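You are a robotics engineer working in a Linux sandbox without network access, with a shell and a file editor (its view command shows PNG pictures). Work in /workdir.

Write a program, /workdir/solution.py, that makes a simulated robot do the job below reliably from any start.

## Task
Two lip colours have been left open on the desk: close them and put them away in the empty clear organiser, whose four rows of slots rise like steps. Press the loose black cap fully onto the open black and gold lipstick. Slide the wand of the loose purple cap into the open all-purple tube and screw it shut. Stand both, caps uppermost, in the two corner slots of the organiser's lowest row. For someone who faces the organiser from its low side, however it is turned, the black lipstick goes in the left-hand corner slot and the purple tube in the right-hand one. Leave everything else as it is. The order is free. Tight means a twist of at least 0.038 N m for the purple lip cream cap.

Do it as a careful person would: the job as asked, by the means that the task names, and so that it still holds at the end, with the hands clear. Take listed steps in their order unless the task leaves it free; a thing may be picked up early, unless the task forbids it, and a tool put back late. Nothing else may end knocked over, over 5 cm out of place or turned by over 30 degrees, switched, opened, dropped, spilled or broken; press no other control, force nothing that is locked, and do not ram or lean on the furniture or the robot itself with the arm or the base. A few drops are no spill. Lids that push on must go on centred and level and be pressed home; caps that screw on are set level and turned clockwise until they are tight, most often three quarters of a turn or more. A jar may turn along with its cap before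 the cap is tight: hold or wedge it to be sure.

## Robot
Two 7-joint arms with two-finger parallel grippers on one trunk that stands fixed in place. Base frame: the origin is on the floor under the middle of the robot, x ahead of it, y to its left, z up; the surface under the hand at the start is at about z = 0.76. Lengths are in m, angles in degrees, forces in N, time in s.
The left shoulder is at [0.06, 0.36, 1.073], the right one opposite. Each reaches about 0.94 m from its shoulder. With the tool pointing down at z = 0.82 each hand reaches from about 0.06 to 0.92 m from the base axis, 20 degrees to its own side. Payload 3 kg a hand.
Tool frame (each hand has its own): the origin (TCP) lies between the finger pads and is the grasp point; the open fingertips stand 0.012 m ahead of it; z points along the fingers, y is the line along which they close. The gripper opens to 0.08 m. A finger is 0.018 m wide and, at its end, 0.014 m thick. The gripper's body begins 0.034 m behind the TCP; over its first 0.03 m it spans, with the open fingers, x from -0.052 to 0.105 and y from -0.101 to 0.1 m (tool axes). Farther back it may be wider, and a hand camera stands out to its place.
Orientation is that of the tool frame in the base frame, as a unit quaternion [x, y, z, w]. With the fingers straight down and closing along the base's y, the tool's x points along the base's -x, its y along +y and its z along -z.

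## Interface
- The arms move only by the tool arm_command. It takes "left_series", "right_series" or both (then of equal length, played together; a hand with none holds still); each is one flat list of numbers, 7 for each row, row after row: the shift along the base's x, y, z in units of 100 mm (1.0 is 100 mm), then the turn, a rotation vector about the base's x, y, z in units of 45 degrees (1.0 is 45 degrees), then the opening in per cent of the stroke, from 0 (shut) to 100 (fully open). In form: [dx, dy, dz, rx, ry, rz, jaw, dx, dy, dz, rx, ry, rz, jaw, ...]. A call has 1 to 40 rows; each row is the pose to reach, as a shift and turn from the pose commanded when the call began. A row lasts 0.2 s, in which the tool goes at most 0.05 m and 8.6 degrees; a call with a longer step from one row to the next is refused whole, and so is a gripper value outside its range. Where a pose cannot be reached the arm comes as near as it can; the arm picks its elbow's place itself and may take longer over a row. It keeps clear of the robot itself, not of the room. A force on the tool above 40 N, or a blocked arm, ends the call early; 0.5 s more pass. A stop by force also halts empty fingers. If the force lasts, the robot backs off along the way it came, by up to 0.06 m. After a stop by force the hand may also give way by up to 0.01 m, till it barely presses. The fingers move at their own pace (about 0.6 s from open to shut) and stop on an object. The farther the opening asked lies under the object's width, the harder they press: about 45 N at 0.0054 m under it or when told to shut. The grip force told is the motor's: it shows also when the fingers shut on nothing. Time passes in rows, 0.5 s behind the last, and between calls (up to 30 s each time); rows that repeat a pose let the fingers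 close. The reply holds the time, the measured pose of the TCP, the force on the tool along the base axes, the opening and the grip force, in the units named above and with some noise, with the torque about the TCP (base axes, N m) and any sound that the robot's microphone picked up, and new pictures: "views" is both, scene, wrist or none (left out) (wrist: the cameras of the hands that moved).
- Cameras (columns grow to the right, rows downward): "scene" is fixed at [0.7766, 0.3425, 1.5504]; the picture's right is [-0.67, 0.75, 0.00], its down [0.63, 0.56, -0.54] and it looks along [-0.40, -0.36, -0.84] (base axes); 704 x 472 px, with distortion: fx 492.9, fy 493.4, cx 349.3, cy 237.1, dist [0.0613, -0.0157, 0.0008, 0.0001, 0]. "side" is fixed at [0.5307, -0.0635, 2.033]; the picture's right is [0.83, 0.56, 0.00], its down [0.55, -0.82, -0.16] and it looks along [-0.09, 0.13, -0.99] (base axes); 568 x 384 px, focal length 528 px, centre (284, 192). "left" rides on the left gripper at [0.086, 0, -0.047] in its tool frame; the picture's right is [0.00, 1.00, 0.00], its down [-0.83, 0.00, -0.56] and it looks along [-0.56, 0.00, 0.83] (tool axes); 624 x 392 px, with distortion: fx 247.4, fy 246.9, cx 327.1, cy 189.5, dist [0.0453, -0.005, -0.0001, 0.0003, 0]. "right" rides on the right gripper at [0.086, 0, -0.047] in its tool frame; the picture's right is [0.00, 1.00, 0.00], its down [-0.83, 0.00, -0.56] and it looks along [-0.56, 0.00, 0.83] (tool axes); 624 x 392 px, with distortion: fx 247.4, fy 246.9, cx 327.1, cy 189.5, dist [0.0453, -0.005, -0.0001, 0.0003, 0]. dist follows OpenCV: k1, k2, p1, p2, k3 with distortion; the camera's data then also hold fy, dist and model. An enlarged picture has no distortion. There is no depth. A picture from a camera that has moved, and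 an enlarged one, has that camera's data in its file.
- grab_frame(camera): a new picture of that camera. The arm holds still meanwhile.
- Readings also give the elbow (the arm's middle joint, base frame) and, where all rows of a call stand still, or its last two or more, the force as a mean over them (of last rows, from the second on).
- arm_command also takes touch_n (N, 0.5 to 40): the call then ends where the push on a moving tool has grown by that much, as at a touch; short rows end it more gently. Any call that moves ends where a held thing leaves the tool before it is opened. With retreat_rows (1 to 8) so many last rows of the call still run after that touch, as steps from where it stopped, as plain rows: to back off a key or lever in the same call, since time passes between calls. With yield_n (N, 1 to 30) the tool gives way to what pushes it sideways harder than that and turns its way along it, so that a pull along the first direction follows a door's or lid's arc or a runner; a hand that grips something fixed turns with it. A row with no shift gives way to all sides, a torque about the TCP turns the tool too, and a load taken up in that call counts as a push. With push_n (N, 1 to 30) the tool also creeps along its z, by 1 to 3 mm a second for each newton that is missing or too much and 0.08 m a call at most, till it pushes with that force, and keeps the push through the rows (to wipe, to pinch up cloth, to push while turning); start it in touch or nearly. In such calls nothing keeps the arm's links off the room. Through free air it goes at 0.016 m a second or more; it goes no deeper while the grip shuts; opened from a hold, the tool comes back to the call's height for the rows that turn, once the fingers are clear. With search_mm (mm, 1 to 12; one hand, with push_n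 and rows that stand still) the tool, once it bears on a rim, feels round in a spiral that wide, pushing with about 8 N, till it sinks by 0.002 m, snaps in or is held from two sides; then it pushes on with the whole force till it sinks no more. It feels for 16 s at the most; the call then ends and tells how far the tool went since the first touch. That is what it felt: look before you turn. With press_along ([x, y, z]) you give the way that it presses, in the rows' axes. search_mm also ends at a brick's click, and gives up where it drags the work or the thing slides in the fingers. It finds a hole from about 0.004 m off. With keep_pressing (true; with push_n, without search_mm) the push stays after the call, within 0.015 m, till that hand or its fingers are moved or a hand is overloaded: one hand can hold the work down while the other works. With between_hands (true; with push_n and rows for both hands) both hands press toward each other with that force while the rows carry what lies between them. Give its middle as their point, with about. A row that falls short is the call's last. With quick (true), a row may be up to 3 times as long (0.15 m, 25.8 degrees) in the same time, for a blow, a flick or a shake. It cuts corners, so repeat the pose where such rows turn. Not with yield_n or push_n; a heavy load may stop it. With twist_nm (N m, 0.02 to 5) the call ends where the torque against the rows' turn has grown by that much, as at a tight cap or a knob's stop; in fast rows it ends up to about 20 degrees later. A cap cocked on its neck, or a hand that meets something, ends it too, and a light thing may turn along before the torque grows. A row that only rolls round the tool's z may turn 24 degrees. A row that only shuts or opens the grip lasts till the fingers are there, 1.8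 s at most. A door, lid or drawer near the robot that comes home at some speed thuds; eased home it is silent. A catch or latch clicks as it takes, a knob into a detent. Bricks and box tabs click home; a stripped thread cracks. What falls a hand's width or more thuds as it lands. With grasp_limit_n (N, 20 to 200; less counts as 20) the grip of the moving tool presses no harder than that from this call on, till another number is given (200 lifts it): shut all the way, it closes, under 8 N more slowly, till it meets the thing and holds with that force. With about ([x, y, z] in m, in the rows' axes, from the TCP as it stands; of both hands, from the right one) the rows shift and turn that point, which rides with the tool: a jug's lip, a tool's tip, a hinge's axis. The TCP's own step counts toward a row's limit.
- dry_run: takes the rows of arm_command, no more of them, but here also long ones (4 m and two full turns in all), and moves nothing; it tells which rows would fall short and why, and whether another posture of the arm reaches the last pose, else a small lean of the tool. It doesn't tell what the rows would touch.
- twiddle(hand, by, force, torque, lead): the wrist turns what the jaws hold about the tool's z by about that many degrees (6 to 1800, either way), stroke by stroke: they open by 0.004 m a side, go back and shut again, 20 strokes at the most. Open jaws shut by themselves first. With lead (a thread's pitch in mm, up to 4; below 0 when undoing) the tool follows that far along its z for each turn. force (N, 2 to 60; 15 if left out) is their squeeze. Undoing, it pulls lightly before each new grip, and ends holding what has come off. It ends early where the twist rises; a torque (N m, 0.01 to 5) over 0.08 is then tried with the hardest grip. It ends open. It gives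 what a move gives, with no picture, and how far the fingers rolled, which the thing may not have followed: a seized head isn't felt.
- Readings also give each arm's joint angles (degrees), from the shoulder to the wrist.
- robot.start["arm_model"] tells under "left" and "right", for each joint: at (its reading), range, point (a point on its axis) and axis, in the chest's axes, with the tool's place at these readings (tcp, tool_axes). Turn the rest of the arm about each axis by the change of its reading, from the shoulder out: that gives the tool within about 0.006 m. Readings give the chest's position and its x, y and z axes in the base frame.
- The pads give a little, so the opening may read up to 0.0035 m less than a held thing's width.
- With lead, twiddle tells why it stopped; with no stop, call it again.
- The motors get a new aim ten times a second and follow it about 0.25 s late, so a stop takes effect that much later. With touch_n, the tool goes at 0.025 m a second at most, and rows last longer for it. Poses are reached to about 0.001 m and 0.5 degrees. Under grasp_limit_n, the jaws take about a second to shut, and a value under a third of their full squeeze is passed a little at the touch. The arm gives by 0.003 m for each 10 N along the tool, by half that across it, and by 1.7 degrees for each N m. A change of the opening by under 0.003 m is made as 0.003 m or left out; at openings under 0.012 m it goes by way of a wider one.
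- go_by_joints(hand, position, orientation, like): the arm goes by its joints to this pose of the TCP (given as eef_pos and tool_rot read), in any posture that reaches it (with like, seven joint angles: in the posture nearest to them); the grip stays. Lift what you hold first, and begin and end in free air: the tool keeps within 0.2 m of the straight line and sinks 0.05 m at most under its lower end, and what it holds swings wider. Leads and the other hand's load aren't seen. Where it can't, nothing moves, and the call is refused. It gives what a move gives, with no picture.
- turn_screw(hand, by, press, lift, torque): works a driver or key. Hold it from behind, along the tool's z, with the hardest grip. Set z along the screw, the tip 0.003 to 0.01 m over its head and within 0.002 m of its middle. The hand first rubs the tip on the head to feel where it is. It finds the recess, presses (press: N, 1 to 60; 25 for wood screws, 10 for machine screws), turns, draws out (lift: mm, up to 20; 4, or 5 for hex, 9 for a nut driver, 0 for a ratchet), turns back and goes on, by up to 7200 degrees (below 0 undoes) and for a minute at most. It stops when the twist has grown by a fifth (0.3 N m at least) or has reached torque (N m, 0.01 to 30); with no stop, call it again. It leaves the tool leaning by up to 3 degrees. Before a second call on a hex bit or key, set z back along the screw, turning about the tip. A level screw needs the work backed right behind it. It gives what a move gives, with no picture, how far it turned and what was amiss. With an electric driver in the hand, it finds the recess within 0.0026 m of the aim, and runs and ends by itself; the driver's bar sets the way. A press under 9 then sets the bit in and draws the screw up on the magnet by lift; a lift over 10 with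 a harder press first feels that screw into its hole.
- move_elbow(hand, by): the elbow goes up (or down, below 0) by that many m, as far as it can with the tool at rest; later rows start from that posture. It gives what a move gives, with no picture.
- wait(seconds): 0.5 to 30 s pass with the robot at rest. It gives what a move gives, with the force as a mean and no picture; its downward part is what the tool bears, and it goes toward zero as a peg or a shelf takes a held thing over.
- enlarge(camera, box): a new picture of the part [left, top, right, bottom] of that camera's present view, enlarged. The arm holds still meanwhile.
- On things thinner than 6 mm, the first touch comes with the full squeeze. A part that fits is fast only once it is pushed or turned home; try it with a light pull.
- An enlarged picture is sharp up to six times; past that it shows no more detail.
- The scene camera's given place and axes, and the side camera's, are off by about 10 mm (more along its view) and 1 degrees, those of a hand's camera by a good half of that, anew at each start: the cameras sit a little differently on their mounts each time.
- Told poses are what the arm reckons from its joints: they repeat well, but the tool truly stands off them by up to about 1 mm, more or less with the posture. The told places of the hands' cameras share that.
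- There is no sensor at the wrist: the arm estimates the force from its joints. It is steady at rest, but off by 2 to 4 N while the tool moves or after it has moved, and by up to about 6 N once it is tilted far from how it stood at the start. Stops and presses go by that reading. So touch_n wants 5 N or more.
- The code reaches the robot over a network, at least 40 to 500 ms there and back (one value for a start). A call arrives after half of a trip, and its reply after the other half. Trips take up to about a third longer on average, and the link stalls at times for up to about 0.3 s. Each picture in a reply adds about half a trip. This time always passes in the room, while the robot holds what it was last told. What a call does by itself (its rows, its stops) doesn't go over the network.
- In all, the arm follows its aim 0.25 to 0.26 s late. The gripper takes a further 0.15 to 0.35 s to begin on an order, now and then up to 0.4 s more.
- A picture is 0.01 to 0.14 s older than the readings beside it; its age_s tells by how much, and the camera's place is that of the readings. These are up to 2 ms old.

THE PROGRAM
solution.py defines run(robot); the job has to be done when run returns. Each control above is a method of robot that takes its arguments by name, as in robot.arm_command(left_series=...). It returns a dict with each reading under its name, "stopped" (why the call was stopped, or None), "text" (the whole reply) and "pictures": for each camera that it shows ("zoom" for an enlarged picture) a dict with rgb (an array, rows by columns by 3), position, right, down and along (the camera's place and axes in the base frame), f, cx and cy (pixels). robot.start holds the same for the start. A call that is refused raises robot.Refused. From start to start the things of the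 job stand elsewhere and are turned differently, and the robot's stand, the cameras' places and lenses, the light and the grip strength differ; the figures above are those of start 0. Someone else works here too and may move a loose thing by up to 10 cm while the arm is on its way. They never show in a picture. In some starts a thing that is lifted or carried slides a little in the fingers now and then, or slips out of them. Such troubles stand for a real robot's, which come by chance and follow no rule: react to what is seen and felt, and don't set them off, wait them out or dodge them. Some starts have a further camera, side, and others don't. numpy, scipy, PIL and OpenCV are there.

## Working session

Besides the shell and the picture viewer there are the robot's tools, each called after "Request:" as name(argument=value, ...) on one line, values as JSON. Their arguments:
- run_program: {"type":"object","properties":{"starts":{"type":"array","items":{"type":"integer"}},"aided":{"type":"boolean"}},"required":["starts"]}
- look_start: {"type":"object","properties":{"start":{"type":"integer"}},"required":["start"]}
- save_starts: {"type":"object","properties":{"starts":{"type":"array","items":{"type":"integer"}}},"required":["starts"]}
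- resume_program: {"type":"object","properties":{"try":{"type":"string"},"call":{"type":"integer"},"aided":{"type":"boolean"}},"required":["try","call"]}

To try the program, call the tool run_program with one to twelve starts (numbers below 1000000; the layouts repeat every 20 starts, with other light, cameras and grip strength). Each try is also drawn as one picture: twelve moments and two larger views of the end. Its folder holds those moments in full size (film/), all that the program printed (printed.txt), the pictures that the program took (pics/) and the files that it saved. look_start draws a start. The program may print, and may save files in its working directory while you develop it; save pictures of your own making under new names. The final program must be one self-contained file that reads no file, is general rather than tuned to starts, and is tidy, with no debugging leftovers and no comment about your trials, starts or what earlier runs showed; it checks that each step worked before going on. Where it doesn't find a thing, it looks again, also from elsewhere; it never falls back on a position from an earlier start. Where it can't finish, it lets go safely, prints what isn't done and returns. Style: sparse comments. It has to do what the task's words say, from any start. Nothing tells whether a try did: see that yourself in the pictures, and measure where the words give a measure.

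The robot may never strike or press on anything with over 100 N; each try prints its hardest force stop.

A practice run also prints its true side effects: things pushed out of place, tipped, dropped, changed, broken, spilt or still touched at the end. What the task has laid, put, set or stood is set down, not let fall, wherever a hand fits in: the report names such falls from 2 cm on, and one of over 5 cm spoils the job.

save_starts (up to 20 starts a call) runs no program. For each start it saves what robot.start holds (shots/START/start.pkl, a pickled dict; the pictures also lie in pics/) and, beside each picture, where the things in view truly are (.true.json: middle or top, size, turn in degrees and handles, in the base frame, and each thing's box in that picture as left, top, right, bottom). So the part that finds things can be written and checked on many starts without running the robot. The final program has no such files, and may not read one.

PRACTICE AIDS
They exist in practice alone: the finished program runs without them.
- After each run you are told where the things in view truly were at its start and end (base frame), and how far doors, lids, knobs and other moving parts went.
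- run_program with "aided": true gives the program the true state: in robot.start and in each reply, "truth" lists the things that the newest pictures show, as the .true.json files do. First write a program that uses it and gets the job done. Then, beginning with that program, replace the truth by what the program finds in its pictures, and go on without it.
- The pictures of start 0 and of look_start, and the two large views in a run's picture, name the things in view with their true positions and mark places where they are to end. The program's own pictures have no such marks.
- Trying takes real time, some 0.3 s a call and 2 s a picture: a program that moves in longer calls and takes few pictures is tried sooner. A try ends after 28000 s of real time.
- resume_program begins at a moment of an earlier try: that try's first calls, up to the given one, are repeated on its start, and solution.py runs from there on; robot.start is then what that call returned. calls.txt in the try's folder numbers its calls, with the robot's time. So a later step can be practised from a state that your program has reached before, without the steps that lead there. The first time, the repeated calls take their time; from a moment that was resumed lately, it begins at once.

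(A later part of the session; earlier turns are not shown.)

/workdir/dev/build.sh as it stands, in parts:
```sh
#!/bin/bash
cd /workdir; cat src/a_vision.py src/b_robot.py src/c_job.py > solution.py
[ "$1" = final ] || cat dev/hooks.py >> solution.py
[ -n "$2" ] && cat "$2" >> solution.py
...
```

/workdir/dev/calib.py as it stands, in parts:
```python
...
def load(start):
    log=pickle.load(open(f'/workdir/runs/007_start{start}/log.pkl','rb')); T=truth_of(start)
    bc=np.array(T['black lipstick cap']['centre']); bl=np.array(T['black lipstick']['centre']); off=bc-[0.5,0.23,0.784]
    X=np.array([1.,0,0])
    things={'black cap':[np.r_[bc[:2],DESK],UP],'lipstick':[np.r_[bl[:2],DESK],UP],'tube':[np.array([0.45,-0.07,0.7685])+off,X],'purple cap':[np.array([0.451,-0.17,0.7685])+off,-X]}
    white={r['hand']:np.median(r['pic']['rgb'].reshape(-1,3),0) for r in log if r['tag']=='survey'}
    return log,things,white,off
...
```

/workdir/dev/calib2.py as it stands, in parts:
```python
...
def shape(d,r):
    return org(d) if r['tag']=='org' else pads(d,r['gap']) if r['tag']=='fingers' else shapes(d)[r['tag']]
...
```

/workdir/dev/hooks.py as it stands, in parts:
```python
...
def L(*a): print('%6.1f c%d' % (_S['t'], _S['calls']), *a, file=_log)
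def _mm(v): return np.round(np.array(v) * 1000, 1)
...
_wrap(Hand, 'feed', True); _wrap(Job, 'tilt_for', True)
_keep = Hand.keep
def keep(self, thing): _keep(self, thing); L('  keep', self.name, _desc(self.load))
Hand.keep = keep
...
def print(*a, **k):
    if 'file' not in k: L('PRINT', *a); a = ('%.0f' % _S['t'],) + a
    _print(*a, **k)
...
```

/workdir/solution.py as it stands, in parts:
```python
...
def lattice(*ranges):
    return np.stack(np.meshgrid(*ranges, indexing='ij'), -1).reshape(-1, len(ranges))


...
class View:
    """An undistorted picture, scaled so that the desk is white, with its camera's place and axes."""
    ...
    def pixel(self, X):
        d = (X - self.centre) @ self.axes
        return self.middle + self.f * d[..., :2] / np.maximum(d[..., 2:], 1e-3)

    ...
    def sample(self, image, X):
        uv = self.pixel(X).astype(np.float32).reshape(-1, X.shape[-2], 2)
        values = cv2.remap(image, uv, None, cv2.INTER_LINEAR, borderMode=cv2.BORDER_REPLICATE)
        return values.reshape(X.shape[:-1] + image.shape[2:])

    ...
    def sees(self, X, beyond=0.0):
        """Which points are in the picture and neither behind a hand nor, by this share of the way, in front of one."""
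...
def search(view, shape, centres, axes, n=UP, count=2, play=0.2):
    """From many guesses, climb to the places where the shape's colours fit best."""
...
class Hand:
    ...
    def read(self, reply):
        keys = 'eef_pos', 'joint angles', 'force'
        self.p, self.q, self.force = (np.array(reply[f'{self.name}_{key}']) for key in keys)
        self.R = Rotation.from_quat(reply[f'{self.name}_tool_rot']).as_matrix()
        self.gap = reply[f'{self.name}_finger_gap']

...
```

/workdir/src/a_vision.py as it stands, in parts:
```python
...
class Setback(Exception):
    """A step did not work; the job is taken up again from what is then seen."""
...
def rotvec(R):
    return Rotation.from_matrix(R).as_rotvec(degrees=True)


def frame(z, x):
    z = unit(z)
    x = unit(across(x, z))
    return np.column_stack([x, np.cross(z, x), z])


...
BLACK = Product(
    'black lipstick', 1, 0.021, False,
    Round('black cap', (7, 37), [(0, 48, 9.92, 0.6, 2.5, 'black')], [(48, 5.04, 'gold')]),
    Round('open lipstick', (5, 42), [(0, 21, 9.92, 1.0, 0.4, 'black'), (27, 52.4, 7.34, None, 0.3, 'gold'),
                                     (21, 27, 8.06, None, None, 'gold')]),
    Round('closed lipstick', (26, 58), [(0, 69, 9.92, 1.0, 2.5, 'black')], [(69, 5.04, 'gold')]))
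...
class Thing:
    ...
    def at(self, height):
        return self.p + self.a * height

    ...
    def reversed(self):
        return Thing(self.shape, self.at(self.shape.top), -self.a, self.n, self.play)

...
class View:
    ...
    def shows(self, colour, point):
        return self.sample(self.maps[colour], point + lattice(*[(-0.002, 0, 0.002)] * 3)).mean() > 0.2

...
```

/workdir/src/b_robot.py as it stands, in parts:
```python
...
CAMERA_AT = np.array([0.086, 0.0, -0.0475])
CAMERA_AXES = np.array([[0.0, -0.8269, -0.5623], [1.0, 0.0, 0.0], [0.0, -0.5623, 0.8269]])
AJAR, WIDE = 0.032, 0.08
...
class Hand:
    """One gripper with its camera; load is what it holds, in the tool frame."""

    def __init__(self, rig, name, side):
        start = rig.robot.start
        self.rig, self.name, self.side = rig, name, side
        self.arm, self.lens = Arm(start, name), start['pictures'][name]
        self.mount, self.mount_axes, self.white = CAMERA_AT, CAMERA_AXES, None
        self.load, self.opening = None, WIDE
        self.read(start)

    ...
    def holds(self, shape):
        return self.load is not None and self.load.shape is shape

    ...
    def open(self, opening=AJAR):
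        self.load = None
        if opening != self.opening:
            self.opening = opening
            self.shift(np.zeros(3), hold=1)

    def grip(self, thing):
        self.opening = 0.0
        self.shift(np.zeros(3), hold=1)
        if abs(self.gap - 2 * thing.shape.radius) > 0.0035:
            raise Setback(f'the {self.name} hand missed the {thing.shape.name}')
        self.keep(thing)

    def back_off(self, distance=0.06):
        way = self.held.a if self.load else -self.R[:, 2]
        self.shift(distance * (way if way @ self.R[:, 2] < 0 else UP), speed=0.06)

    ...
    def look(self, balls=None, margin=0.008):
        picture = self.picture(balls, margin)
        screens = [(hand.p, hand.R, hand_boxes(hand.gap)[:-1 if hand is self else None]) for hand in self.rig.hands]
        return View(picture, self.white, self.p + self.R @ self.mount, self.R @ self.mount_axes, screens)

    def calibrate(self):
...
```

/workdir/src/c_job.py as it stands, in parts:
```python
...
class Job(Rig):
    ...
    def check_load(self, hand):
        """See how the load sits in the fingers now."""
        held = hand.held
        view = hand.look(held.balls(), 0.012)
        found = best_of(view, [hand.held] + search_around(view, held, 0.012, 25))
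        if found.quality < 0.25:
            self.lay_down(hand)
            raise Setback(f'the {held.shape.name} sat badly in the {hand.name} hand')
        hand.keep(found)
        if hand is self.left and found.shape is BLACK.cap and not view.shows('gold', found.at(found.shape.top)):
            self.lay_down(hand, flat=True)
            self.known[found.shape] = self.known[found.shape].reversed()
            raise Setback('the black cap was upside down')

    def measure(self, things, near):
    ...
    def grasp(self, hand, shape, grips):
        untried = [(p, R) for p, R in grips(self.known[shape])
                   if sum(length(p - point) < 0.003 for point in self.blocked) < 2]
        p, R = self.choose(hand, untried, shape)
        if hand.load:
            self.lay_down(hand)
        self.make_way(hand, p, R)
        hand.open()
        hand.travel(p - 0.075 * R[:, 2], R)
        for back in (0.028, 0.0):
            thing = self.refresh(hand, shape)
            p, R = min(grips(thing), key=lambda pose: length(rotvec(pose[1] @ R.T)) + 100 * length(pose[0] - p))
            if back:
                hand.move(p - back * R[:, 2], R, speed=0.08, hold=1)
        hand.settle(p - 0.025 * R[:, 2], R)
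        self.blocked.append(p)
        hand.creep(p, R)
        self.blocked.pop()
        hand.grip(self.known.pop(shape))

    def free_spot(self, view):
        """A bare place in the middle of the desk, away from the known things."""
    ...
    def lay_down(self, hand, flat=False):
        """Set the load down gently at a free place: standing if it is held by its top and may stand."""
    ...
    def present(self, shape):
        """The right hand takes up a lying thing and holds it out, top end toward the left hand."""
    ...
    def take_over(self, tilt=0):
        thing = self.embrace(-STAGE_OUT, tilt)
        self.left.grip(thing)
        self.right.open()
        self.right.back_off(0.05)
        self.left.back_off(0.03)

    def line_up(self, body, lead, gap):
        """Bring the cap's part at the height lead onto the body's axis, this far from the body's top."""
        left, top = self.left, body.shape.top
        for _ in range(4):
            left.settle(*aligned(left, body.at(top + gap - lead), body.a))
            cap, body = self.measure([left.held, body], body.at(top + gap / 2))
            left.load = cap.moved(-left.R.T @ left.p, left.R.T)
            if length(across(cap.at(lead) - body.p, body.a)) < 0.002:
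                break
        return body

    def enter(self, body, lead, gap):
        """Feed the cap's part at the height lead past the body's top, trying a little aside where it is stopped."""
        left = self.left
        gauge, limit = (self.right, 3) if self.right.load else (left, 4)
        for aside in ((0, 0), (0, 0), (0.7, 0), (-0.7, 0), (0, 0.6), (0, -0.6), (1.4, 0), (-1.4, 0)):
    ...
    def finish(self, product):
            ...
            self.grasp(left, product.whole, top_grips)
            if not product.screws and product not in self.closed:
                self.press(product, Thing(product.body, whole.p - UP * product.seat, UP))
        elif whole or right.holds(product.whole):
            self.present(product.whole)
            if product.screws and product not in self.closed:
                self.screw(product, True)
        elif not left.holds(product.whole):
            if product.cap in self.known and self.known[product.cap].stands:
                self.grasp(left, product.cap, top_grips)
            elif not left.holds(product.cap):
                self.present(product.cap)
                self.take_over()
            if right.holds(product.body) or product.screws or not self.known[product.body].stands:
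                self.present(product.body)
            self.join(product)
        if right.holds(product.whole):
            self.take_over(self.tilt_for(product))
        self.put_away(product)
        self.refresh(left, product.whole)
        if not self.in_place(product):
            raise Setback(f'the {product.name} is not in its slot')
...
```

View /workdir/pics/a.png

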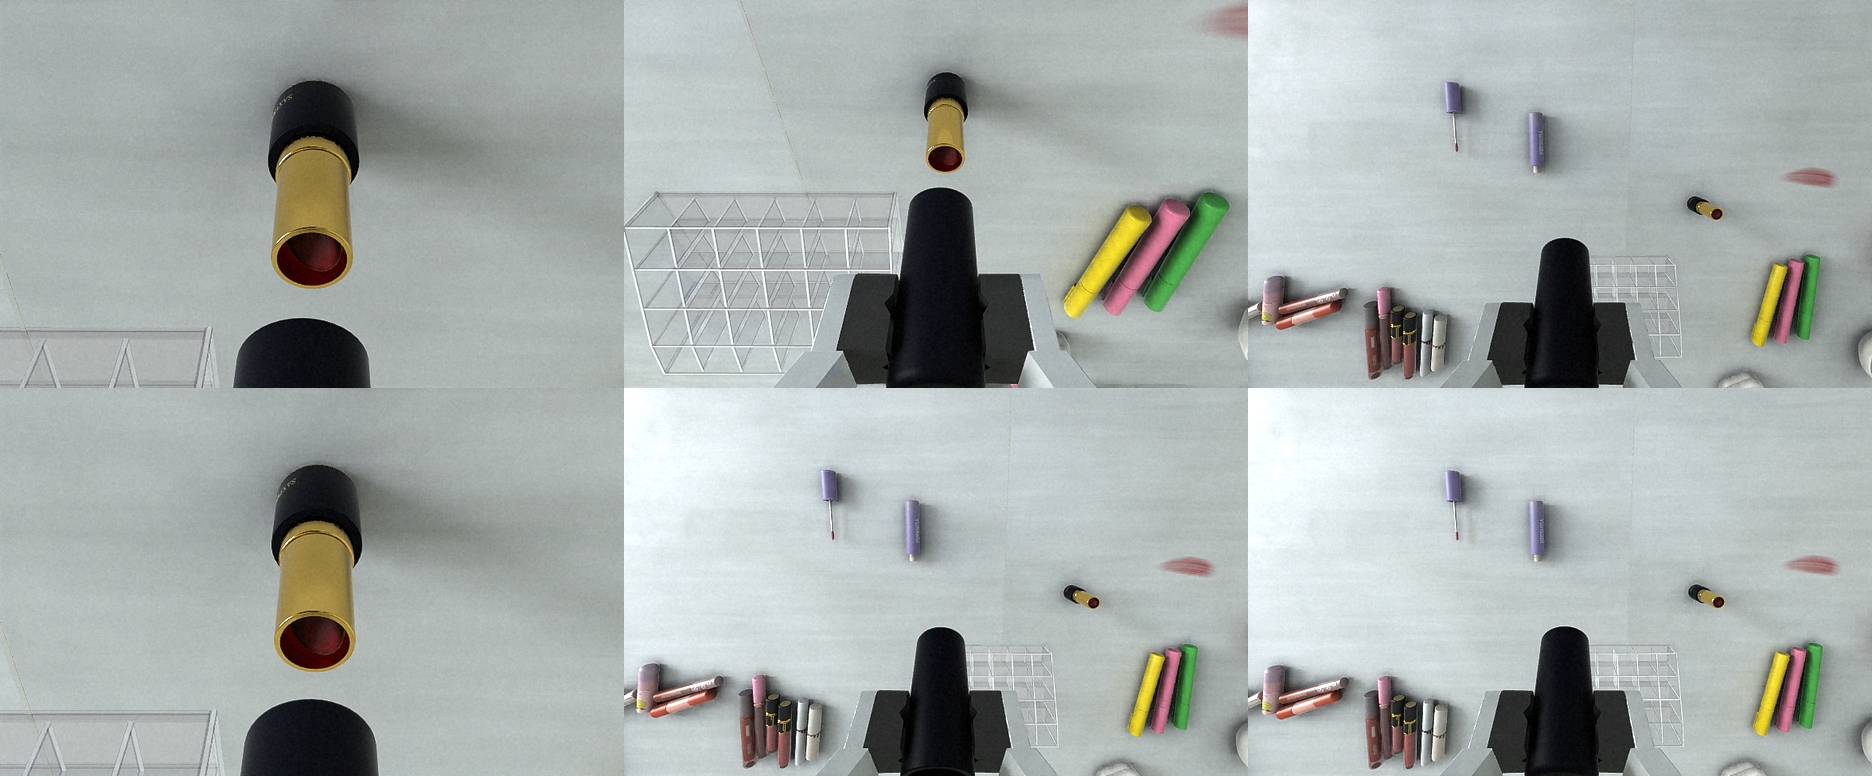

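```bash
cd /workdir && python3 - <<'E'
import json,glob,numpy as np,cv2
for d in sorted(glob.glob('runs/03[01]_*')):
    out=[]
    for h in ('left','right'):
        j=json.load(open(f'{d}/pics/000_{h}.json')); im=cv2.imread(f'{d}/pics/000_{h}.png')
        out.append('%s %s f%.0f cy%.0f low%.1f'%(h,im.shape[:2],j['f'],j['cy'],np.degrees(np.arctan((im.shape[0]-j['cy'])/j['f']))))
    print(d,*out)
E
grep -n "look\|keep\|>>" runs/030_start625/dev.log | sed -n 10,40p; ls runs/031_start1635/film
```

```text
runs/030_start1029 left (392, 624) f247 cy190 low39.3 right (392, 624) f247 cy190 low39.3
runs/030_start120 left (392, 624) f247 cy190 low39.3 right (392, 624) f247 cy190 low39.3
runs/030_start221 left (392, 624) f247 cy190 low39.3 right (392, 624) f247 cy190 low39.3
runs/030_start322 left (392, 624) f247 cy190 low39.3 right (392, 624) f247 cy190 low39.3
runs/030_start423 left (392, 624) f247 cy190 low39.3 right (392, 624) f247 cy190 low39.3
runs/030_start524 left (392, 624) f247 cy190 low39.3 right (392, 624) f247 cy190 low39.3
runs/030_start625 left (392, 624) f247 cy190 low39.3 right (392, 624) f247 cy190 low39.3
runs/030_start726 left (392, 624) f247 cy190 low39.3 right (392, 624) f247 cy190 low39.3
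runs/030_start827 left (392, 624) f247 cy190 low39.3 right (392, 624) f247 cy190 low39.3
runs/030_start928 left (392, 624) f247 cy190 low39.3 right (392, 624) f247 cy190 low39.3
runs/031_start1130 left (392, 624) f247 cy190 low39.3 right (392, 624) f247 cy190 low39.3
runs/031_start1231 left (392, 624) f247 cy190 low39.3 right (392, 624) f247 cy190 low39.3
runs/031_start1332 left (392, 624) f247 cy190 low39.3 right (392, 624) f247 cy190 low39.3
runs/031_start1433 left (392, 624) f247 cy190 low39.3 right (392, 624) f247 cy190 low39.3
runs/031_start1534 left (392, 624) f247 cy190 low39.3 right (392, 624) f247 cy190 low39.3
runs/031_start1635 left (392, 624) f247 cy190 low39.3 right (392, 624) f247 cy190 low39.3
runs/031_start1736 left (392, 624) f247 cy190 low39.3 right (392, 624) f247 cy190 low39.3
runs/031_start1837 left (392, 624) f247 cy190 low39.3 right (392, 624) f247 cy190 low39.3
runs/031_start1938 left (392, 624) f247 cy190 low39.3 right (392, 624) f247 cy190 low39.3
runs/031_start2039 left (392, 624) f247 cy190 low39.3 right (392, 624) f247 cy190 low39.3
24:  23.8 c25    . 6 r [ 620.3  -18.7 1019.9] g 0.0799 Fl [0.9, 0.0, 0.0] Fr [0.9, 0.3, 1.0] j7 30.6 move<travel<lookouts<locate_organiser
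25:  24.8 c26    . 2 r [ 619.4  -20.7 1019.8] g 0.0799 Fl [1.1, 0.8, -0.2] Fr [0.9, 0.9, 1.3] j7 29.9 move<travel<lookouts<locate_organiser
26:  24.8 c27 look 6 r lookouts
27:  24.8 c28 look 7 r locate_organiser
29:  24.8 c29 look 8 r locate_organiser
31:  24.8 c29 >> locate black lipstick
32:  24.8 c29 >> grasp left black cap 
38:  34.5 c35 look 9 l refresh
41:  36.1 c37 look 10 l refresh
46:  40.7 c40   keep left black cap p[ 0.4 -0.  37.1] a[-0.004, 0.0, -1.0] q1.00/0.00
47:  40.7 c40 >> join black lipstick
51:  44.2 c44 look 11 l refresh
53:  44.2 c45 look 12 l check_load
55:  44.2 c45   keep left black cap p[ 0.2  0.  37.2] a[-0.006, -0.0, -1.0] q1.00/0.00
56:  44.2 c45 >> enter   
57:  44.2 c45 >> line_up   
59:  45.7 c47 look 13 l measure
72:  55.3 c57 >> press black lipstick 
87:  65.4 c70   keep left closed lipstick p[ 0.3  0.  58. ] a[-0.008, -0.0, -1.0] q1.00/0.00
88:  65.4 c70 >> put_away black lipstick
92:  70.0 c74 look 14 l check_load
94:  70.0 c74   keep left closed lipstick p[ 0.3  0.  58.3] a[-0.008, -0.0, -1.0] q1.00/0.00
95:  70.0 c75 look 15 l refresh
125:  92.9 c101 look 16 l refresh
127:  92.9 c101 >> locate_organiser
128:  92.9 c101 >> locate purple lip cream
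129:  92.9 c101 >> present purple cap
130:  92.9 c101 >> grasp right purple cap 
136: 100.8 c107 look 17 r refresh
139: 102.4 c109 look 18 r refresh
145: 107.9 c113   keep right purple cap p[-6.8 -0.   4.9] a[0.867, -0.0, 0.498] q1.00/0.00
00_0s.png
01_44s.png
02_91s.png
03_147s.png
04_227s.png
05_351s.png
06_484s.png
07_632s.png
08_793s.png
09_979s.png
10_1202s.png
11_1456s.png
```

```bash
cd /workdir && cat > dev/goldtest.py <<'E'
import sys,re,glob,pickle,numpy as np,cv2
sys.path.insert(0,'/workdir'); sys.dont_write_bytecode=True
import solution as S
def load(p):
    d=pickle.load(open(p,'rb'))
    v=S.View(dict(rgb=d['rgb'].astype(np.float32),f=d['f'],cx=d['middle'][0],cy=d['middle'][1]),1.0,d['centre'],d['axes'],d['screens'])
    return v
tiles=[]
for log in sorted(glob.glob('runs/0*/dev.log')):
    lines=open(log).read().split('\n'); last=None
    for i,l in enumerate(lines):
        m=re.search(r'look (\d+) l (\w+)',l)
        if m: last=(int(m[1]),m[2],i)
        if 'keep left black cap' in l and last and last[1] in('refresh','measure'):
            b=re.search(r'best black cap p\[(.*?)\] a\[(.*?)\]',lines[last[2]+1]+lines[last[2]+2]+lines[last[2]+3])
            try: v=load(log.replace('dev.log','v/%03d.pkl'%last[0]))
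            except Exception as e: continue
            if not b: continue
            p=np.array(b[1].split(),float)/1000; a=np.array(b[2].split(','),float)
            top=p+a*0.048
            val=v.sample(v.maps['gold'],top+S.lattice(*[(-0.002,0,0.002)]*3)).mean()
            uv=v.pixel(top).round().astype(int)
            print(log[5:-8],last[:2],'%.2f'%val,uv,v.sees(top[None])[0], np.round(v.sample(v.rgb,top[None])[0,0],2))
            im=cv2.getRectSubPix(np.clip(v.rgb[...,::-1]*170,0,255).astype(np.uint8),(150,150),tuple(map(float,uv)))
            cv2.putText(im,'%.2f'%val,(2,14),0,0.5,(0,255,255),1); tiles.append(im); last=None
while len(tiles)%10: tiles.append(tiles[0]*0)
cv2.imwrite('pics/a.png',np.vstack([np.hstack(tiles[i:i+10]) for i in range(0,len(tiles),10)]))
E
python3 dev/goldtest.py
```

```text
013_start1 (9, 'refresh') 1.00 [312 249] True 0.69
015_start0 (8, 'refresh') 1.00 [311 247] True 0.87
015_start2 (7, 'refresh') 1.00 [314 247] True 0.83
015_start3 (6, 'refresh') 1.00 [312 248] True 0.92
015_start4 (7, 'refresh') 1.00 [313 248] True 0.96
015_start5 (7, 'refresh') 1.00 [312 251] True 0.72
015_start6 (8, 'refresh') 1.00 [313 248] True 0.56
016_start0 (8, 'refresh') 1.00 [311 247] True 0.87
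017_start2 (7, 'refresh') 1.00 [313 248] True 0.84
017_start3 (7, 'refresh') 1.00 [311 249] True 0.9
017_start4 (7, 'refresh') 1.00 [313 248] True 0.96
017_start5 (7, 'refresh') 1.00 [313 251] True 0.69
018_start10 (9, 'refresh') 1.00 [313 254] True 0.69
018_start11 (8, 'refresh') 1.00 [312 252] True 0.76
018_start6 (8, 'refresh') 1.00 [312 251] True 0.58
018_start7 (8, 'refresh') 1.00 [314 250] True 0.95
018_start8 (7, 'refresh') 1.00 [313 250] True 0.83
018_start9 (7, 'refresh') 1.00 [312 247] True 0.79
021_start11 (11, 'refresh') 1.00 [311 253] True 0.77
021_start6 (11, 'refresh') 1.00 [311 250] True 0.57
022_start12 (12, 'refresh') 1.00 [312 251] True 0.61
022_start13 (11, 'refresh') 1.00 [312 250] True 0.97
022_start14 (11, 'refresh') 1.00 [313 249] True 0.76
022_start15 (10, 'refresh') 1.00 [312 250] True 0.97
022_start16 (10, 'refresh') 0.98 [314 251] True 0.8
022_start17 (11, 'refresh') 1.00 [311 249] True 0.82
022_start18 (11, 'refresh') 0.97 [312 256] True 0.74
022_start19 (11, 'refresh') 1.00 [313 252] True 0.88
023_start0 (14, 'refresh') 1.00 [311 249] True 0.74
023_start0 (18, 'refresh') 0.95 [313 129] True 0.92
023_start0 (23, 'measure') 1.00 [309 260] True 0.78
023_start2 (13, 'refresh') 1.00 [312 248] True 0.93
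023_start3 (9, 'refresh') 1.00 [312 249] True 0.91
023_start4 (16, 'refresh') 1.00 [311 248] True 0.91
023_start5 (9, 'refresh') 1.00 [312 253] True 0.73
023_start5 (13, 'refresh') 0.99 [312 131] True 0.62
023_start5 (17, 'refresh') 0.99 [312 133] True 0.64
023_start5 (29, 'measure') 1.00 [308 276] True 0.78
023_start7 (14, 'refresh') 1.00 [313 250] True 0.93
024_start1 (12, 'refresh') 1.00 [313 251] True 0.61
024_start13 (11, 'refresh') 1.00 [313 251] True 0.97
024_start16 (10, 'refresh') 0.99 [312 252] True 0.85
024_start8 (10, 'refresh') 0.99 [312 251] True 0.78
025_start10 (14, 'refresh') 1.00 [312 254] True 0.72
025_start10 (22, 'refresh') 1.00 [312 254] True 0.69
025_start10 (27, 'refresh') 0.98 [313 253] True 0.65
025_start10 (32, 'refresh') 1.00 [314 254] True 0.68
025_start10 (69, 'refresh') 0.99 [312 253] True 0.68
025_start10 (74, 'refresh') 1.00 [310 255] True 0.68
025_start10 (79, 'refresh') 1.00 [314 254] True 0.79
025_start10 (84, 'refresh') 1.00 [312 255] True 0.72
025_start12 (13, 'refresh') 1.00 [313 251] True 0.61
025_start12 (24, 'refresh') 1.00 [312 251] True 0.72
025_start14 (13, 'refresh') 0.97 [313 131] True 0.79
025_start14 (18, 'measure') 1.00 [313 274] True 0.74
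025_start9 (12, 'refresh') 1.00 [313 247] True 0.82
025_start9 (22, 'refresh') 1.00 [312 248] True 0.83
026_start1 (13, 'refresh') 0.00 [313 107] True 0.31
026_start1 (17, 'refresh') 0.00 [310 285] True 0.09
026_start1 (22, 'measure') 1.00 [313 275] True 0.61
026_start1 (32, 'refresh') 1.00 [313 249] True 0.66
026_start10 (14, 'refresh') 0.97 [312 254] True 0.71
026_start10 (61, 'refresh') 0.99 [312 252] True 0.68
026_start14 (13, 'refresh') 0.97 [312 134] True 0.79
026_start14 (17, 'refresh') 0.95 [314 133] True 0.72
026_start14 (22, 'measure') 1.00 [314 276] True 0.78
026_start14 (27, 'refresh') 0.00 [313 131] True 0.02
026_start14 (32, 'measure') 0.00 [310 282] True 0.01
026_start14 (155, 'refresh') 0.00 [313 251] True 0.01
026_start9 (12, 'refresh') 1.00 [313 248] True 0.82
027_start0 (12, 'refresh') 0.00 [313 129] True 0.01
027_start10 (15, 'refresh') 0.00 [313 134] True 0.01
027_start12 (14, 'refresh') 0.00 [311 131] True 0.01
027_start12 (24, 'refresh') 1.00 [312 131] True 0.77
027_start13 (13, 'refresh') 0.00 [311 132] True 0.01
027_start13 (24, 'refresh') 0.00 [313 252] True 0.01
027_start13 (125, 'refresh') 0.00 [312 250] True 0.02
027_start3 (11, 'refresh') 0.00 [311 130] True 0.01
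027_start4 (15, 'refresh') 0.00 [313 105] True 0.08
028_start0 (13, 'refresh') 0.00 [312 129] True 0.02
028_start0 (18, 'measure') 0.00 [307 268] True 0.01
028_start0 (26, 'measure') 1.00 [305 262] True 0.78
028_start10 (14, 'refresh') 0.00 [311 134] True 0.02
028_start10 (19, 'measure') 0.00 [309 283] True 0.01
028_start10 (27, 'measure') 1.00 [312 285] True 0.37
028_start12 (13, 'refresh') 0.00 [313 130] True 0.01
028_start12 (18, 'measure') 0.00 [313 281] True 0.02
028_start12 (26, 'measure') 1.00 [312 276] True 0.41
028_start4 (14, 'refresh') 0.00 [313 105] True 0.08
028_start4 (19, 'measure') 0.00 [309 280] True 0.0
028_start4 (27, 'measure') 1.00 [310 268] True 0.89
029_start10 (14, 'refresh') 0.00 [313 133] True 0.01
029_start10 (19, 'measure') 0.00 [310 289] True 0.01
029_start10 (27, 'measure') 1.00 [308 282] True 0.41
029_start12 (14, 'refresh') 0.00 [311 130] True 0.01
029_start12 (19, 'measure') 0.00 [318 286] True 0.02
029_start12 (27, 'measure') 1.00 [312 273] True 0.41
029_start13 (13, 'refresh') 0.00 [311 131] True 0.01
029_start13 (32, 'measure') 1.00 [302 272] True 1.06
030_start1029 (11, 'refresh') 0.99 [315 250] True 0.86
030_start120 (11, 'refresh') 1.00 [313 248] True 0.94
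030_start221 (12, 'refresh') 1.00 [311 249] True 0.83
030_start322 (11, 'refresh') 1.00 [311 249] True 0.85
030_start423 (10, 'refresh') 1.00 [312 249] True 0.85
030_start524 (13, 'refresh') 0.99 [311 251] True 0.64
030_start625 (10, 'refresh') 1.00 [312 251] True 0.81
030_start726 (11, 'refresh') 1.00 [314 252] True 0.73
030_start827 (10, 'refresh') 1.00 [312 253] True 0.98
030_start928 (10, 'refresh') 1.00 [312 248] True 0.85
```

View /workdir/pics/a.png

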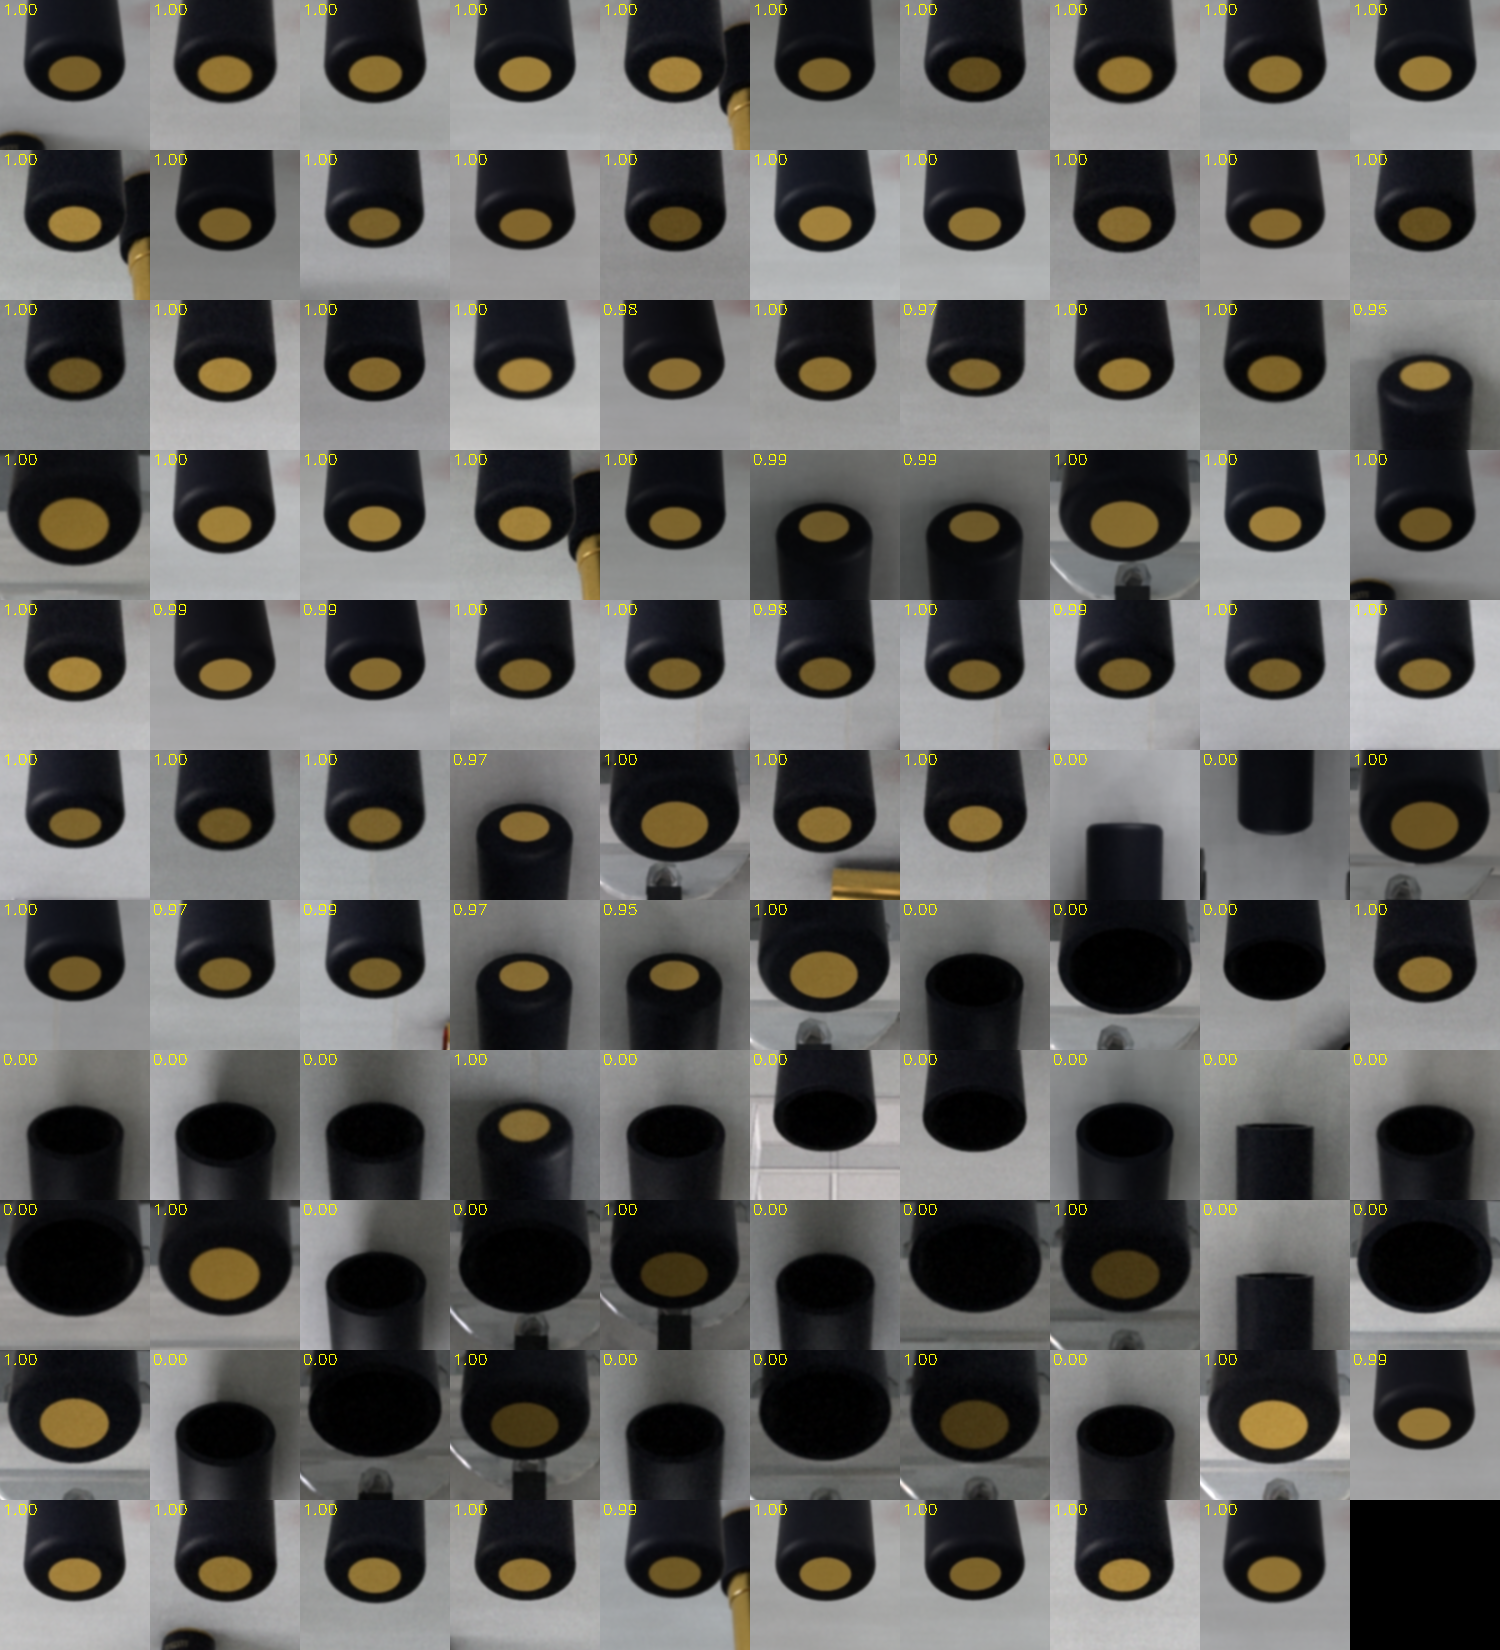

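```bash
cd /workdir && cp -r src src_v3 && python3 - <<'E'
import re
def sub(path,a,b):
    s=open(path).read(); assert s.count(a)==1,(path,a,s.count(a)); open(path,'w').write(s.replace(a,b))
B,C='src/b_robot.py','src/c_job.py'
sub(B,"        self.load, self.opening = None, WIDE\n","        self.load, self.opening, self.view = None, WIDE, None\n")
sub(B,"        return View(picture, self.white, self.p + self.R @ self.mount, self.R @ self.mount_axes, screens)\n",
"        self.view = View(picture, self.white, self.p + self.R @ self.mount, self.R @ self.mount_axes, screens)\n        return self.view\n")
sub(B,'"""One gripper with its camera; load is what it holds, in the tool frame."""','"""One gripper with its camera; load is what it holds, in the tool frame, and view is what it last saw."""')
sub(C,"""        if hand is self.left and found.shape is BLACK.cap and not view.shows('gold', found.at(found.shape.top)):
            self.lay_down(hand, flat=True)
            self.known[found.shape] = self.known[found.shape].reversed()
            raise Setback('the black cap was upside down')
""","")
sub(C,"""        hand.grip(self.known.pop(shape))
""","""        hand.grip(self.known.pop(shape))
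        return thing
""")
sub(C,"""        self.left.back_off(0.03)

""","""        self.left.back_off(0.03)
        return thing

    def take_cap(self, shape):
        \"\"\"The left hand takes a cap by its top: from the desk if it stands, else from the right hand.\"\"\"
        if shape in self.known and self.known[shape].stands:
            cap = self.grasp(self.left, shape, top_grips)
        else:
            self.present(shape)
            cap = self.take_over()
        # Only a gold disc tells the black cap's top from its open end.
        if shape is BLACK.cap and not self.left.view.shows('gold', cap.at(shape.top)):
            self.lay_down(self.left, flat=True)
            self.known[shape] = self.known[shape].reversed()
            raise Setback('the black cap was upside down')

""")
sub(C,"""            if product.cap in self.known and self.known[product.cap].stands:
                self.grasp(left, product.cap, top_grips)
            elif not left.holds(product.cap):
                self.present(product.cap)
                self.take_over()
""","""            if not left.holds(product.cap):
                self.take_cap(product.cap)
""")
sub('dev/hooks.py',"_keep = Hand.keep\n","""_cal = Hand.calibrate
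def calibrate(self): _cal(self); L('MOUNT', self.name, _mm(self.mount - CAMERA_AT), rotvec(self.mount_axes @ CAMERA_AXES.T).round(2))
Hand.calibrate = calibrate
_keep = Hand.keep
""")
E
dev/build.sh; cat dev/sum.sh
```

```text
 1477  8602 71003 solution.py
#!/bin/bash
# short summary of runs: dev/sum.sh 017
for d in /workdir/runs/$1_start*; do echo "== $(basename $d)"; grep "PRINT\|REFUSED\|>> enter\|<< feed\|>> lay_down\|tilt_for\|Traceback\|Error\|heard" $d/dev.log | sed -e 's/.*heard: /heard:/' -e 's/^ *[0-9.]* c[0-9]* //' -e 's/<< feed True/T/;s/<< feed False/F/;s/>> enter */E/;s/REFUSED go_by_joints.*/RJ/' | tr '\n' ' ' | cut -c1-900; echo; done
```

Request:
run_program(starts=[1635,1837,1231], aided=true)

```text
start 1635: the program ran to its end; ended at 424 s after 290 calls; force stops 0; side effects: none; picture: runs/032_start1635/film.png
truly, at the start (base frame, m): black lipstick middle [0.566, 0.187, 0.773], turned -34.0 degrees; front row first slot top [0.653, 0.142, 0.763], turned -90.0 degrees; purple lip cream middle [0.487, -0.02, 0.768], turned -90.0 degrees; front row sixth slot top [0.653, 0.017, 0.763], turned -90.0 degrees; black lipstick cap middle [0.5, 0.28, 0.784], turned -90.0 degrees; purple lip cream cap middle [0.457, -0.12, 0.768], turned -90.0 degrees; black lipstick sleeve middle [0.566, 0.187, 0.8], turned to -0.0 degrees (shut 0.0, open 360.0); black lipstick bullet middle [0.566, 0.187, 0.799], slid to -0.0 (shut 0.0, open 0.011); pink-cap lip gloss cap middle [0.734, -0.24, 0.767], turned 86.0 degrees; short pink black-cap lip gloss cap middle [0.748, -0.223, 0.768], turned 83.0 degrees; frosted-cap lip tint cap middle [0.753, -0.258, 0.769], turned 86.0 degrees; crusted white lip tint cap middle [0.761, -0.184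, 0.766], turned 82.0 degrees; flower-cap lip gloss cap middle [0.7, -0.327, 0.767], turned 15.0 degrees; crusted cream lip oil cap middle [0.759, -0.165, 0.768], turned 81.0 degrees; long red black-cap lip gloss cap middle [0.765, -0.208, 0.768], turned 83.0 degrees; highlighter middle [0.7, 0.326, 0.767], turned 87.0 degrees
truly, at the end (base frame, m): black lipstick middle [0.653, 0.141, 0.776], turned -34.0 degrees; front row first slot top [0.652, 0.142, 0.763], turned -90.0 degrees; purple lip cream middle [0.651, 0.016, 0.8], turned 44.0 degrees; front row sixth slot top [0.653, 0.017, 0.763], turned -90.0 degrees; sponge middle [0.62, 0.47, 0.773]; highlighter middle [0.695, 0.352, 0.767], turned 92.0 degrees; pale pink lemon-print lip gloss cap middle [0.691, -0.386, 0.769], turned 76.0 degrees; highlighter middle [0.7, 0.326, 0.767], turned 87.0 degrees; flower-cap lip gloss cap middle [0.7, -0.327, 0.767], turned 15.0 degrees; highlighter middle [0.706, 0.3, 0.767], turned 82.0 degrees; flower-cap lip gloss middle [0.706, -0.349, 0.767], turned 15.0 degrees; black lipstick cap middle [0.653, 0.141, 0.808], turned -90.0 degrees; coral and pink lip tint middle [0.72, -0.335, 0.768], turned -161.0 degrees; black lipstick sleeve middle [0.653, 0.141, 0.803], turned to -0.0 degrees (shut 0.0, open 360.0); pale pink lemon-print lip gloss middle [0.711, -0.391, 0.769], turned 76.0 degrees; black lipstick bullet middle [0.653, 0.141, 0.802], slid to -0.0 (shut 0.0, open 0.011)
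truly, parts that move: black lipstick sleeve turns from 0 (shut) to 360 (open) degrees: -0 at the start, -0 to -0 on the way, -0 at the end; black lipstick bullet slides from 0 (shut) to 11 (open) mm: -0 at the start, -0 to -0 on the way, -0 at the end; white earphone case lid turns from 0 (shut) to 115 (open) degrees: -0 at the start, -0 to -0 on the way, -0 at the end
181 purple lip cream: the open tube is not where it was
213 purple lip cream: the open tube slipped out of the right hand
424 Both are closed and stand in their slots.

start 1837: the program ran to its end; ended at 652 s after 570 calls; force stops 0; side effects: none; picture: runs/032_start1837/film.png
truly, at the start (base frame, m): black lipstick middle [0.457, 0.202, 0.773], turned 82.0 degrees; front row first slot top [0.653, 0.042, 0.763], turned -90.0 degrees; purple lip cream middle [0.487, -0.12, 0.768], turned -90.0 degrees; front row sixth slot top [0.652, -0.083, 0.763], turned -90.0 degrees; black lipstick cap middle [0.5, 0.18, 0.784], turned -90.0 degrees; black lipstick sleeve middle [0.457, 0.202, 0.8], turned to -0.0 degrees (shut 0.0, open 360.0); black lipstick bullet middle [0.457, 0.202, 0.799], slid to -0.0 (shut 0.0, open 0.011); highlighter middle [0.7, 0.226, 0.767], turned 87.0 degrees; highlighter middle [0.706, 0.2, 0.767], turned 82.0 degrees; highlighter middle [0.695, 0.252, 0.767], turned 92.0 degrees; pink highlighter cap middle [0.746, 0.223, 0.767], turned 87.0 degrees; yellow highlighter cap middle [0.751, 0.193, 0.767], turned 82.0 degrees; green highlighter cap middle [0.74, 0.253, 0.767], turned 92.0 degrees; sponge middle [0.62, 0.37, 0.773]; clear lipstick organiser middle [0.69, -0.02, 0.791], turned -90.0 degrees; purple lip cream cap middle [0.457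, -0.22, 0.768], turned -90.0 degrees
truly, at the end (base frame, m): black lipstick middle [0.652, 0.042, 0.776], turned 83.0 degrees; front row first slot top [0.653, 0.042, 0.763], turned -90.0 degrees; purple lip cream middle [0.652, -0.083, 0.8], turned 64.0 degrees; front row sixth slot top [0.652, -0.083, 0.763], turned -90.0 degrees; sponge middle [0.62, 0.37, 0.773]; pale pink lemon-print lip gloss cap middle [0.691, -0.486, 0.769], turned 76.0 degrees; flower-cap lip gloss cap middle [0.7, -0.427, 0.767], turned 15.0 degrees; highlighter middle [0.695, 0.252, 0.767], turned 92.0 degrees; flower-cap lip gloss middle [0.706, -0.449, 0.767], turned 15.0 degrees; highlighter middle [0.7, 0.226, 0.767], turned 87.0 degrees; pale pink lemon-print lip gloss middle [0.711, -0.491, 0.769], turned 76.0 degrees; coral and pink lip tint middle [0.72, -0.435, 0.768], turned -161.0 degrees; pink-cap lip gloss cap middle [0.734, -0.34, 0.767], turned 86.0 degrees; highlighter middle [0.706, 0.2, 0.767], turned 82.0 degrees; silver-cap lip gloss cap middle [0.727, -0.543, 0.768], turned 24.0 degrees; coral and pink lip tint cap middle [0.726, -0.452, 0.768], turned -161.0 degrees
truly, parts that move: black lipstick sleeve turns from 0 (shut) to 360 (open) degrees: -0 at the start, -0 to -0 on the way, -0 at the end; black lipstick bullet slides from 0 (shut) to 11 (open) mm: -0 at the start, -0 to -0 on the way, -0 at the end; white earphone case lid turns from 0 (shut) to 115 (open) degrees: -0 at the start, -0 to -0 on the way, -0 at the end
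117 purple lip cream: the purple cap slipped out of the right hand
137 purple lip cream: the right hand was stopped: stopped in row 7 (right hand): the force on the tool changed by as much as was asked; the commanded pose now lies on the row's line, as far along as the tool got
139 purple lip cream: neither hand got round the purple cap
157 purple lip cream: the right hand was stopped: stopped in row 7 (right hand): the force on the tool changed by as much as was asked; the commanded pose now lies on the row's line, as far along as the tool got
167 purple lip cream: neither hand got round the purple cap
167 purple lip cream: neither hand got round the purple cap
199 purple lip cream: the purple cap is not where it was
218 purple lip cream: the right hand was stopped: stopped in row 7 (right hand): the force on the tool changed by as much as was asked; the commanded pose now lies on the row's line, as far along as the tool got
247 purple lip cream: the purple cap is not where it was
255 purple lip cream: neither hand got round the purple cap
279 purple lip cream: the right hand was stopped: stopped in row 7 (right hand): the force on the tool changed by as much as was asked; the commanded pose now lies on the row's line, as far along as the tool got
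305 purple lip cream: the purple cap is not where it was
334 purple lip cream: the purple cap is not where it was
363 purple lip cream: the right hand was stopped: stopped in row 7 (right hand): the force on the tool changed by as much as was asked; the commanded pose now lies on the row's line, as far along as the tool got
387 purple lip cream: the right hand was stopped: stopped in row 7 (right hand): the force on the tool changed by as much as was asked; the commanded pose now lies on the row's line, as far along as the tool got
388 purple lip cream: neither hand got round the purple cap
406 purple lip cream: the right hand was stopped: stopped in row 7 (right hand): the force on the tool changed by as much as was asked; the commanded pose now lies on the row's line, as far along as the tool got
453 purple lip cream: the purple cap had to be moved to a free place first
652 Both are closed and stand in their slots.

start 1231: the program ran to its end; ended at 1236 s after 849 calls; force stops 0; side effects: none; picture: runs/032_start1231/film.png
truly, at the start (base frame, m): black lipstick middle [0.439, 0.253, 0.773], turned 173.0 degrees; front row first slot top [0.653, 0.093, 0.763], turned -90.0 degrees; purple lip cream middle [0.487, -0.07, 0.768], turned -90.0 degrees; front row sixth slot top [0.653, -0.032, 0.763], turned -90.0 degrees; black lipstick sleeve middle [0.439, 0.253, 0.8], turned to -0.0 degrees (shut 0.0, open 360.0); black lipstick bullet middle [0.439, 0.253, 0.799], slid to -0.0 (shut 0.0, open 0.011); black lipstick cap middle [0.5, 0.23, 0.784], turned -90.0 degrees; pink-cap lip gloss cap middle [0.734, -0.29, 0.767], turned 86.0 degrees; short pink black-cap lip gloss cap middle [0.748, -0.272, 0.768], turned 83.0 degrees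; frosted-cap lip tint cap middle [0.753, -0.308, 0.769], turned 86.0 degrees; long red black-cap lip gloss cap middle [0.765, -0.258, 0.768], turned 83.0 degrees; crusted white lip tint cap middle [0.761, -0.234, 0.766], turned 82.0 degrees; crusted cream lip oil cap middle [0.759, -0.215, 0.768], turned 81.0 degrees; flower-cap lip gloss cap middle [0.7, -0.377, 0.767], turned 16.0 degrees; pink-cap lip gloss middle [0.762, -0.292, 0.767], turned 86.0 degrees; short pink black-cap lip gloss middle [0.772, -0.275, 0.768], turned 83.0 degrees
truly, at the end (base frame, m): black lipstick middle [0.345, 0.26, 0.773], turned 175.0 degrees; front row first slot top [0.653, 0.092, 0.763], turned -90.0 degrees; purple lip cream middle [0.653, -0.034, 0.8], turned -173.0 degrees; front row sixth slot top [0.653, -0.033, 0.763], turned -90.0 degrees; black lipstick sleeve middle [0.345, 0.26, 0.8], turned to -0.0 degrees (shut 0.0, open 360.0); black lipstick bullet middle [0.345, 0.26, 0.799], slid to -0.0 (shut 0.0, open 0.011); sponge middle [0.62, 0.42, 0.773]; highlighter middle [0.694, 0.302, 0.767], turned 92.0 degrees; pale pink lemon-print lip gloss cap middle [0.691, -0.436, 0.769], turned 76.0 degrees; flower-cap lip gloss cap middle [0.7, -0.377, 0.767], turned 16.0 degrees; highlighter middle [0.7, 0.276, 0.767], turned 87.0 degrees; flower-cap lip gloss middle [0.706, -0.398, 0.767], turned 16.0 degrees; highlighter middle [0.706, 0.25, 0.767], turned 82.0 degrees; coral and pink lip tint middle [0.72, -0.385, 0.768], turned -161.0 degrees; pale pink lemon-print lip gloss middle [0.711, -0.441, 0.769], turned 76.0 degrees; pink-cap lip gloss cap middle [0.734, -0.29, 0.767], turned 86.0 degrees
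truly, parts that move: black lipstick sleeve turns from 0 (shut) to 360 (open) degrees: -0 at the start, -0 to -0 on the way, -0 at the end; black lipstick bullet slides from 0 (shut) to 11 (open) mm: -0 at the start, -0 to -0 on the way, -0 at the end; white earphone case lid turns from 0 (shut) to 115 (open) degrees: -0 at the start, -0 to -0 on the way, -0 at the end; top left drawer unit drawer slides from 0 (shut) to 485 (open) mm: -0 at the start, -0 to -0 on the way, -0 at the end
55 black lipstick: the open lipstick is not where it was
90 black lipstick: the left hand finds no room or reach
90 black lipstick: the left hand finds no room or reach
134 black lipstick: the left hand finds no room or reach
172 black lipstick: the black cap slipped out of the left hand
223 black lipstick: the black cap had to be moved to a free place first
248 black lipstick: the black cap slipped out of the right hand
307 black lipstick: the black cap had to be moved to a free place first
398 black lipstick: the left hand finds no room or reach
452 black lipstick: the left hand finds no room or reach
540 purple lip cream: the purple cap slipped out of the left hand
608 purple lip cream: the purple cap had to be moved to a free place first
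677 purple lip cream: the open tube slipped out of the right hand
916 black lipstick: the left hand finds no room or reach
918 black lipstick: the left hand finds no room or reach
962 black lipstick: the left hand finds no room or reach
996 black lipstick: the black cap slipped out of the left hand
1030 black lipstick: the black cap slipped out of the left hand
1133 black lipstick: the left hand finds no room or reach
1185 black lipstick: the left hand finds no room or reach
1235 Not done: black lipstick
```

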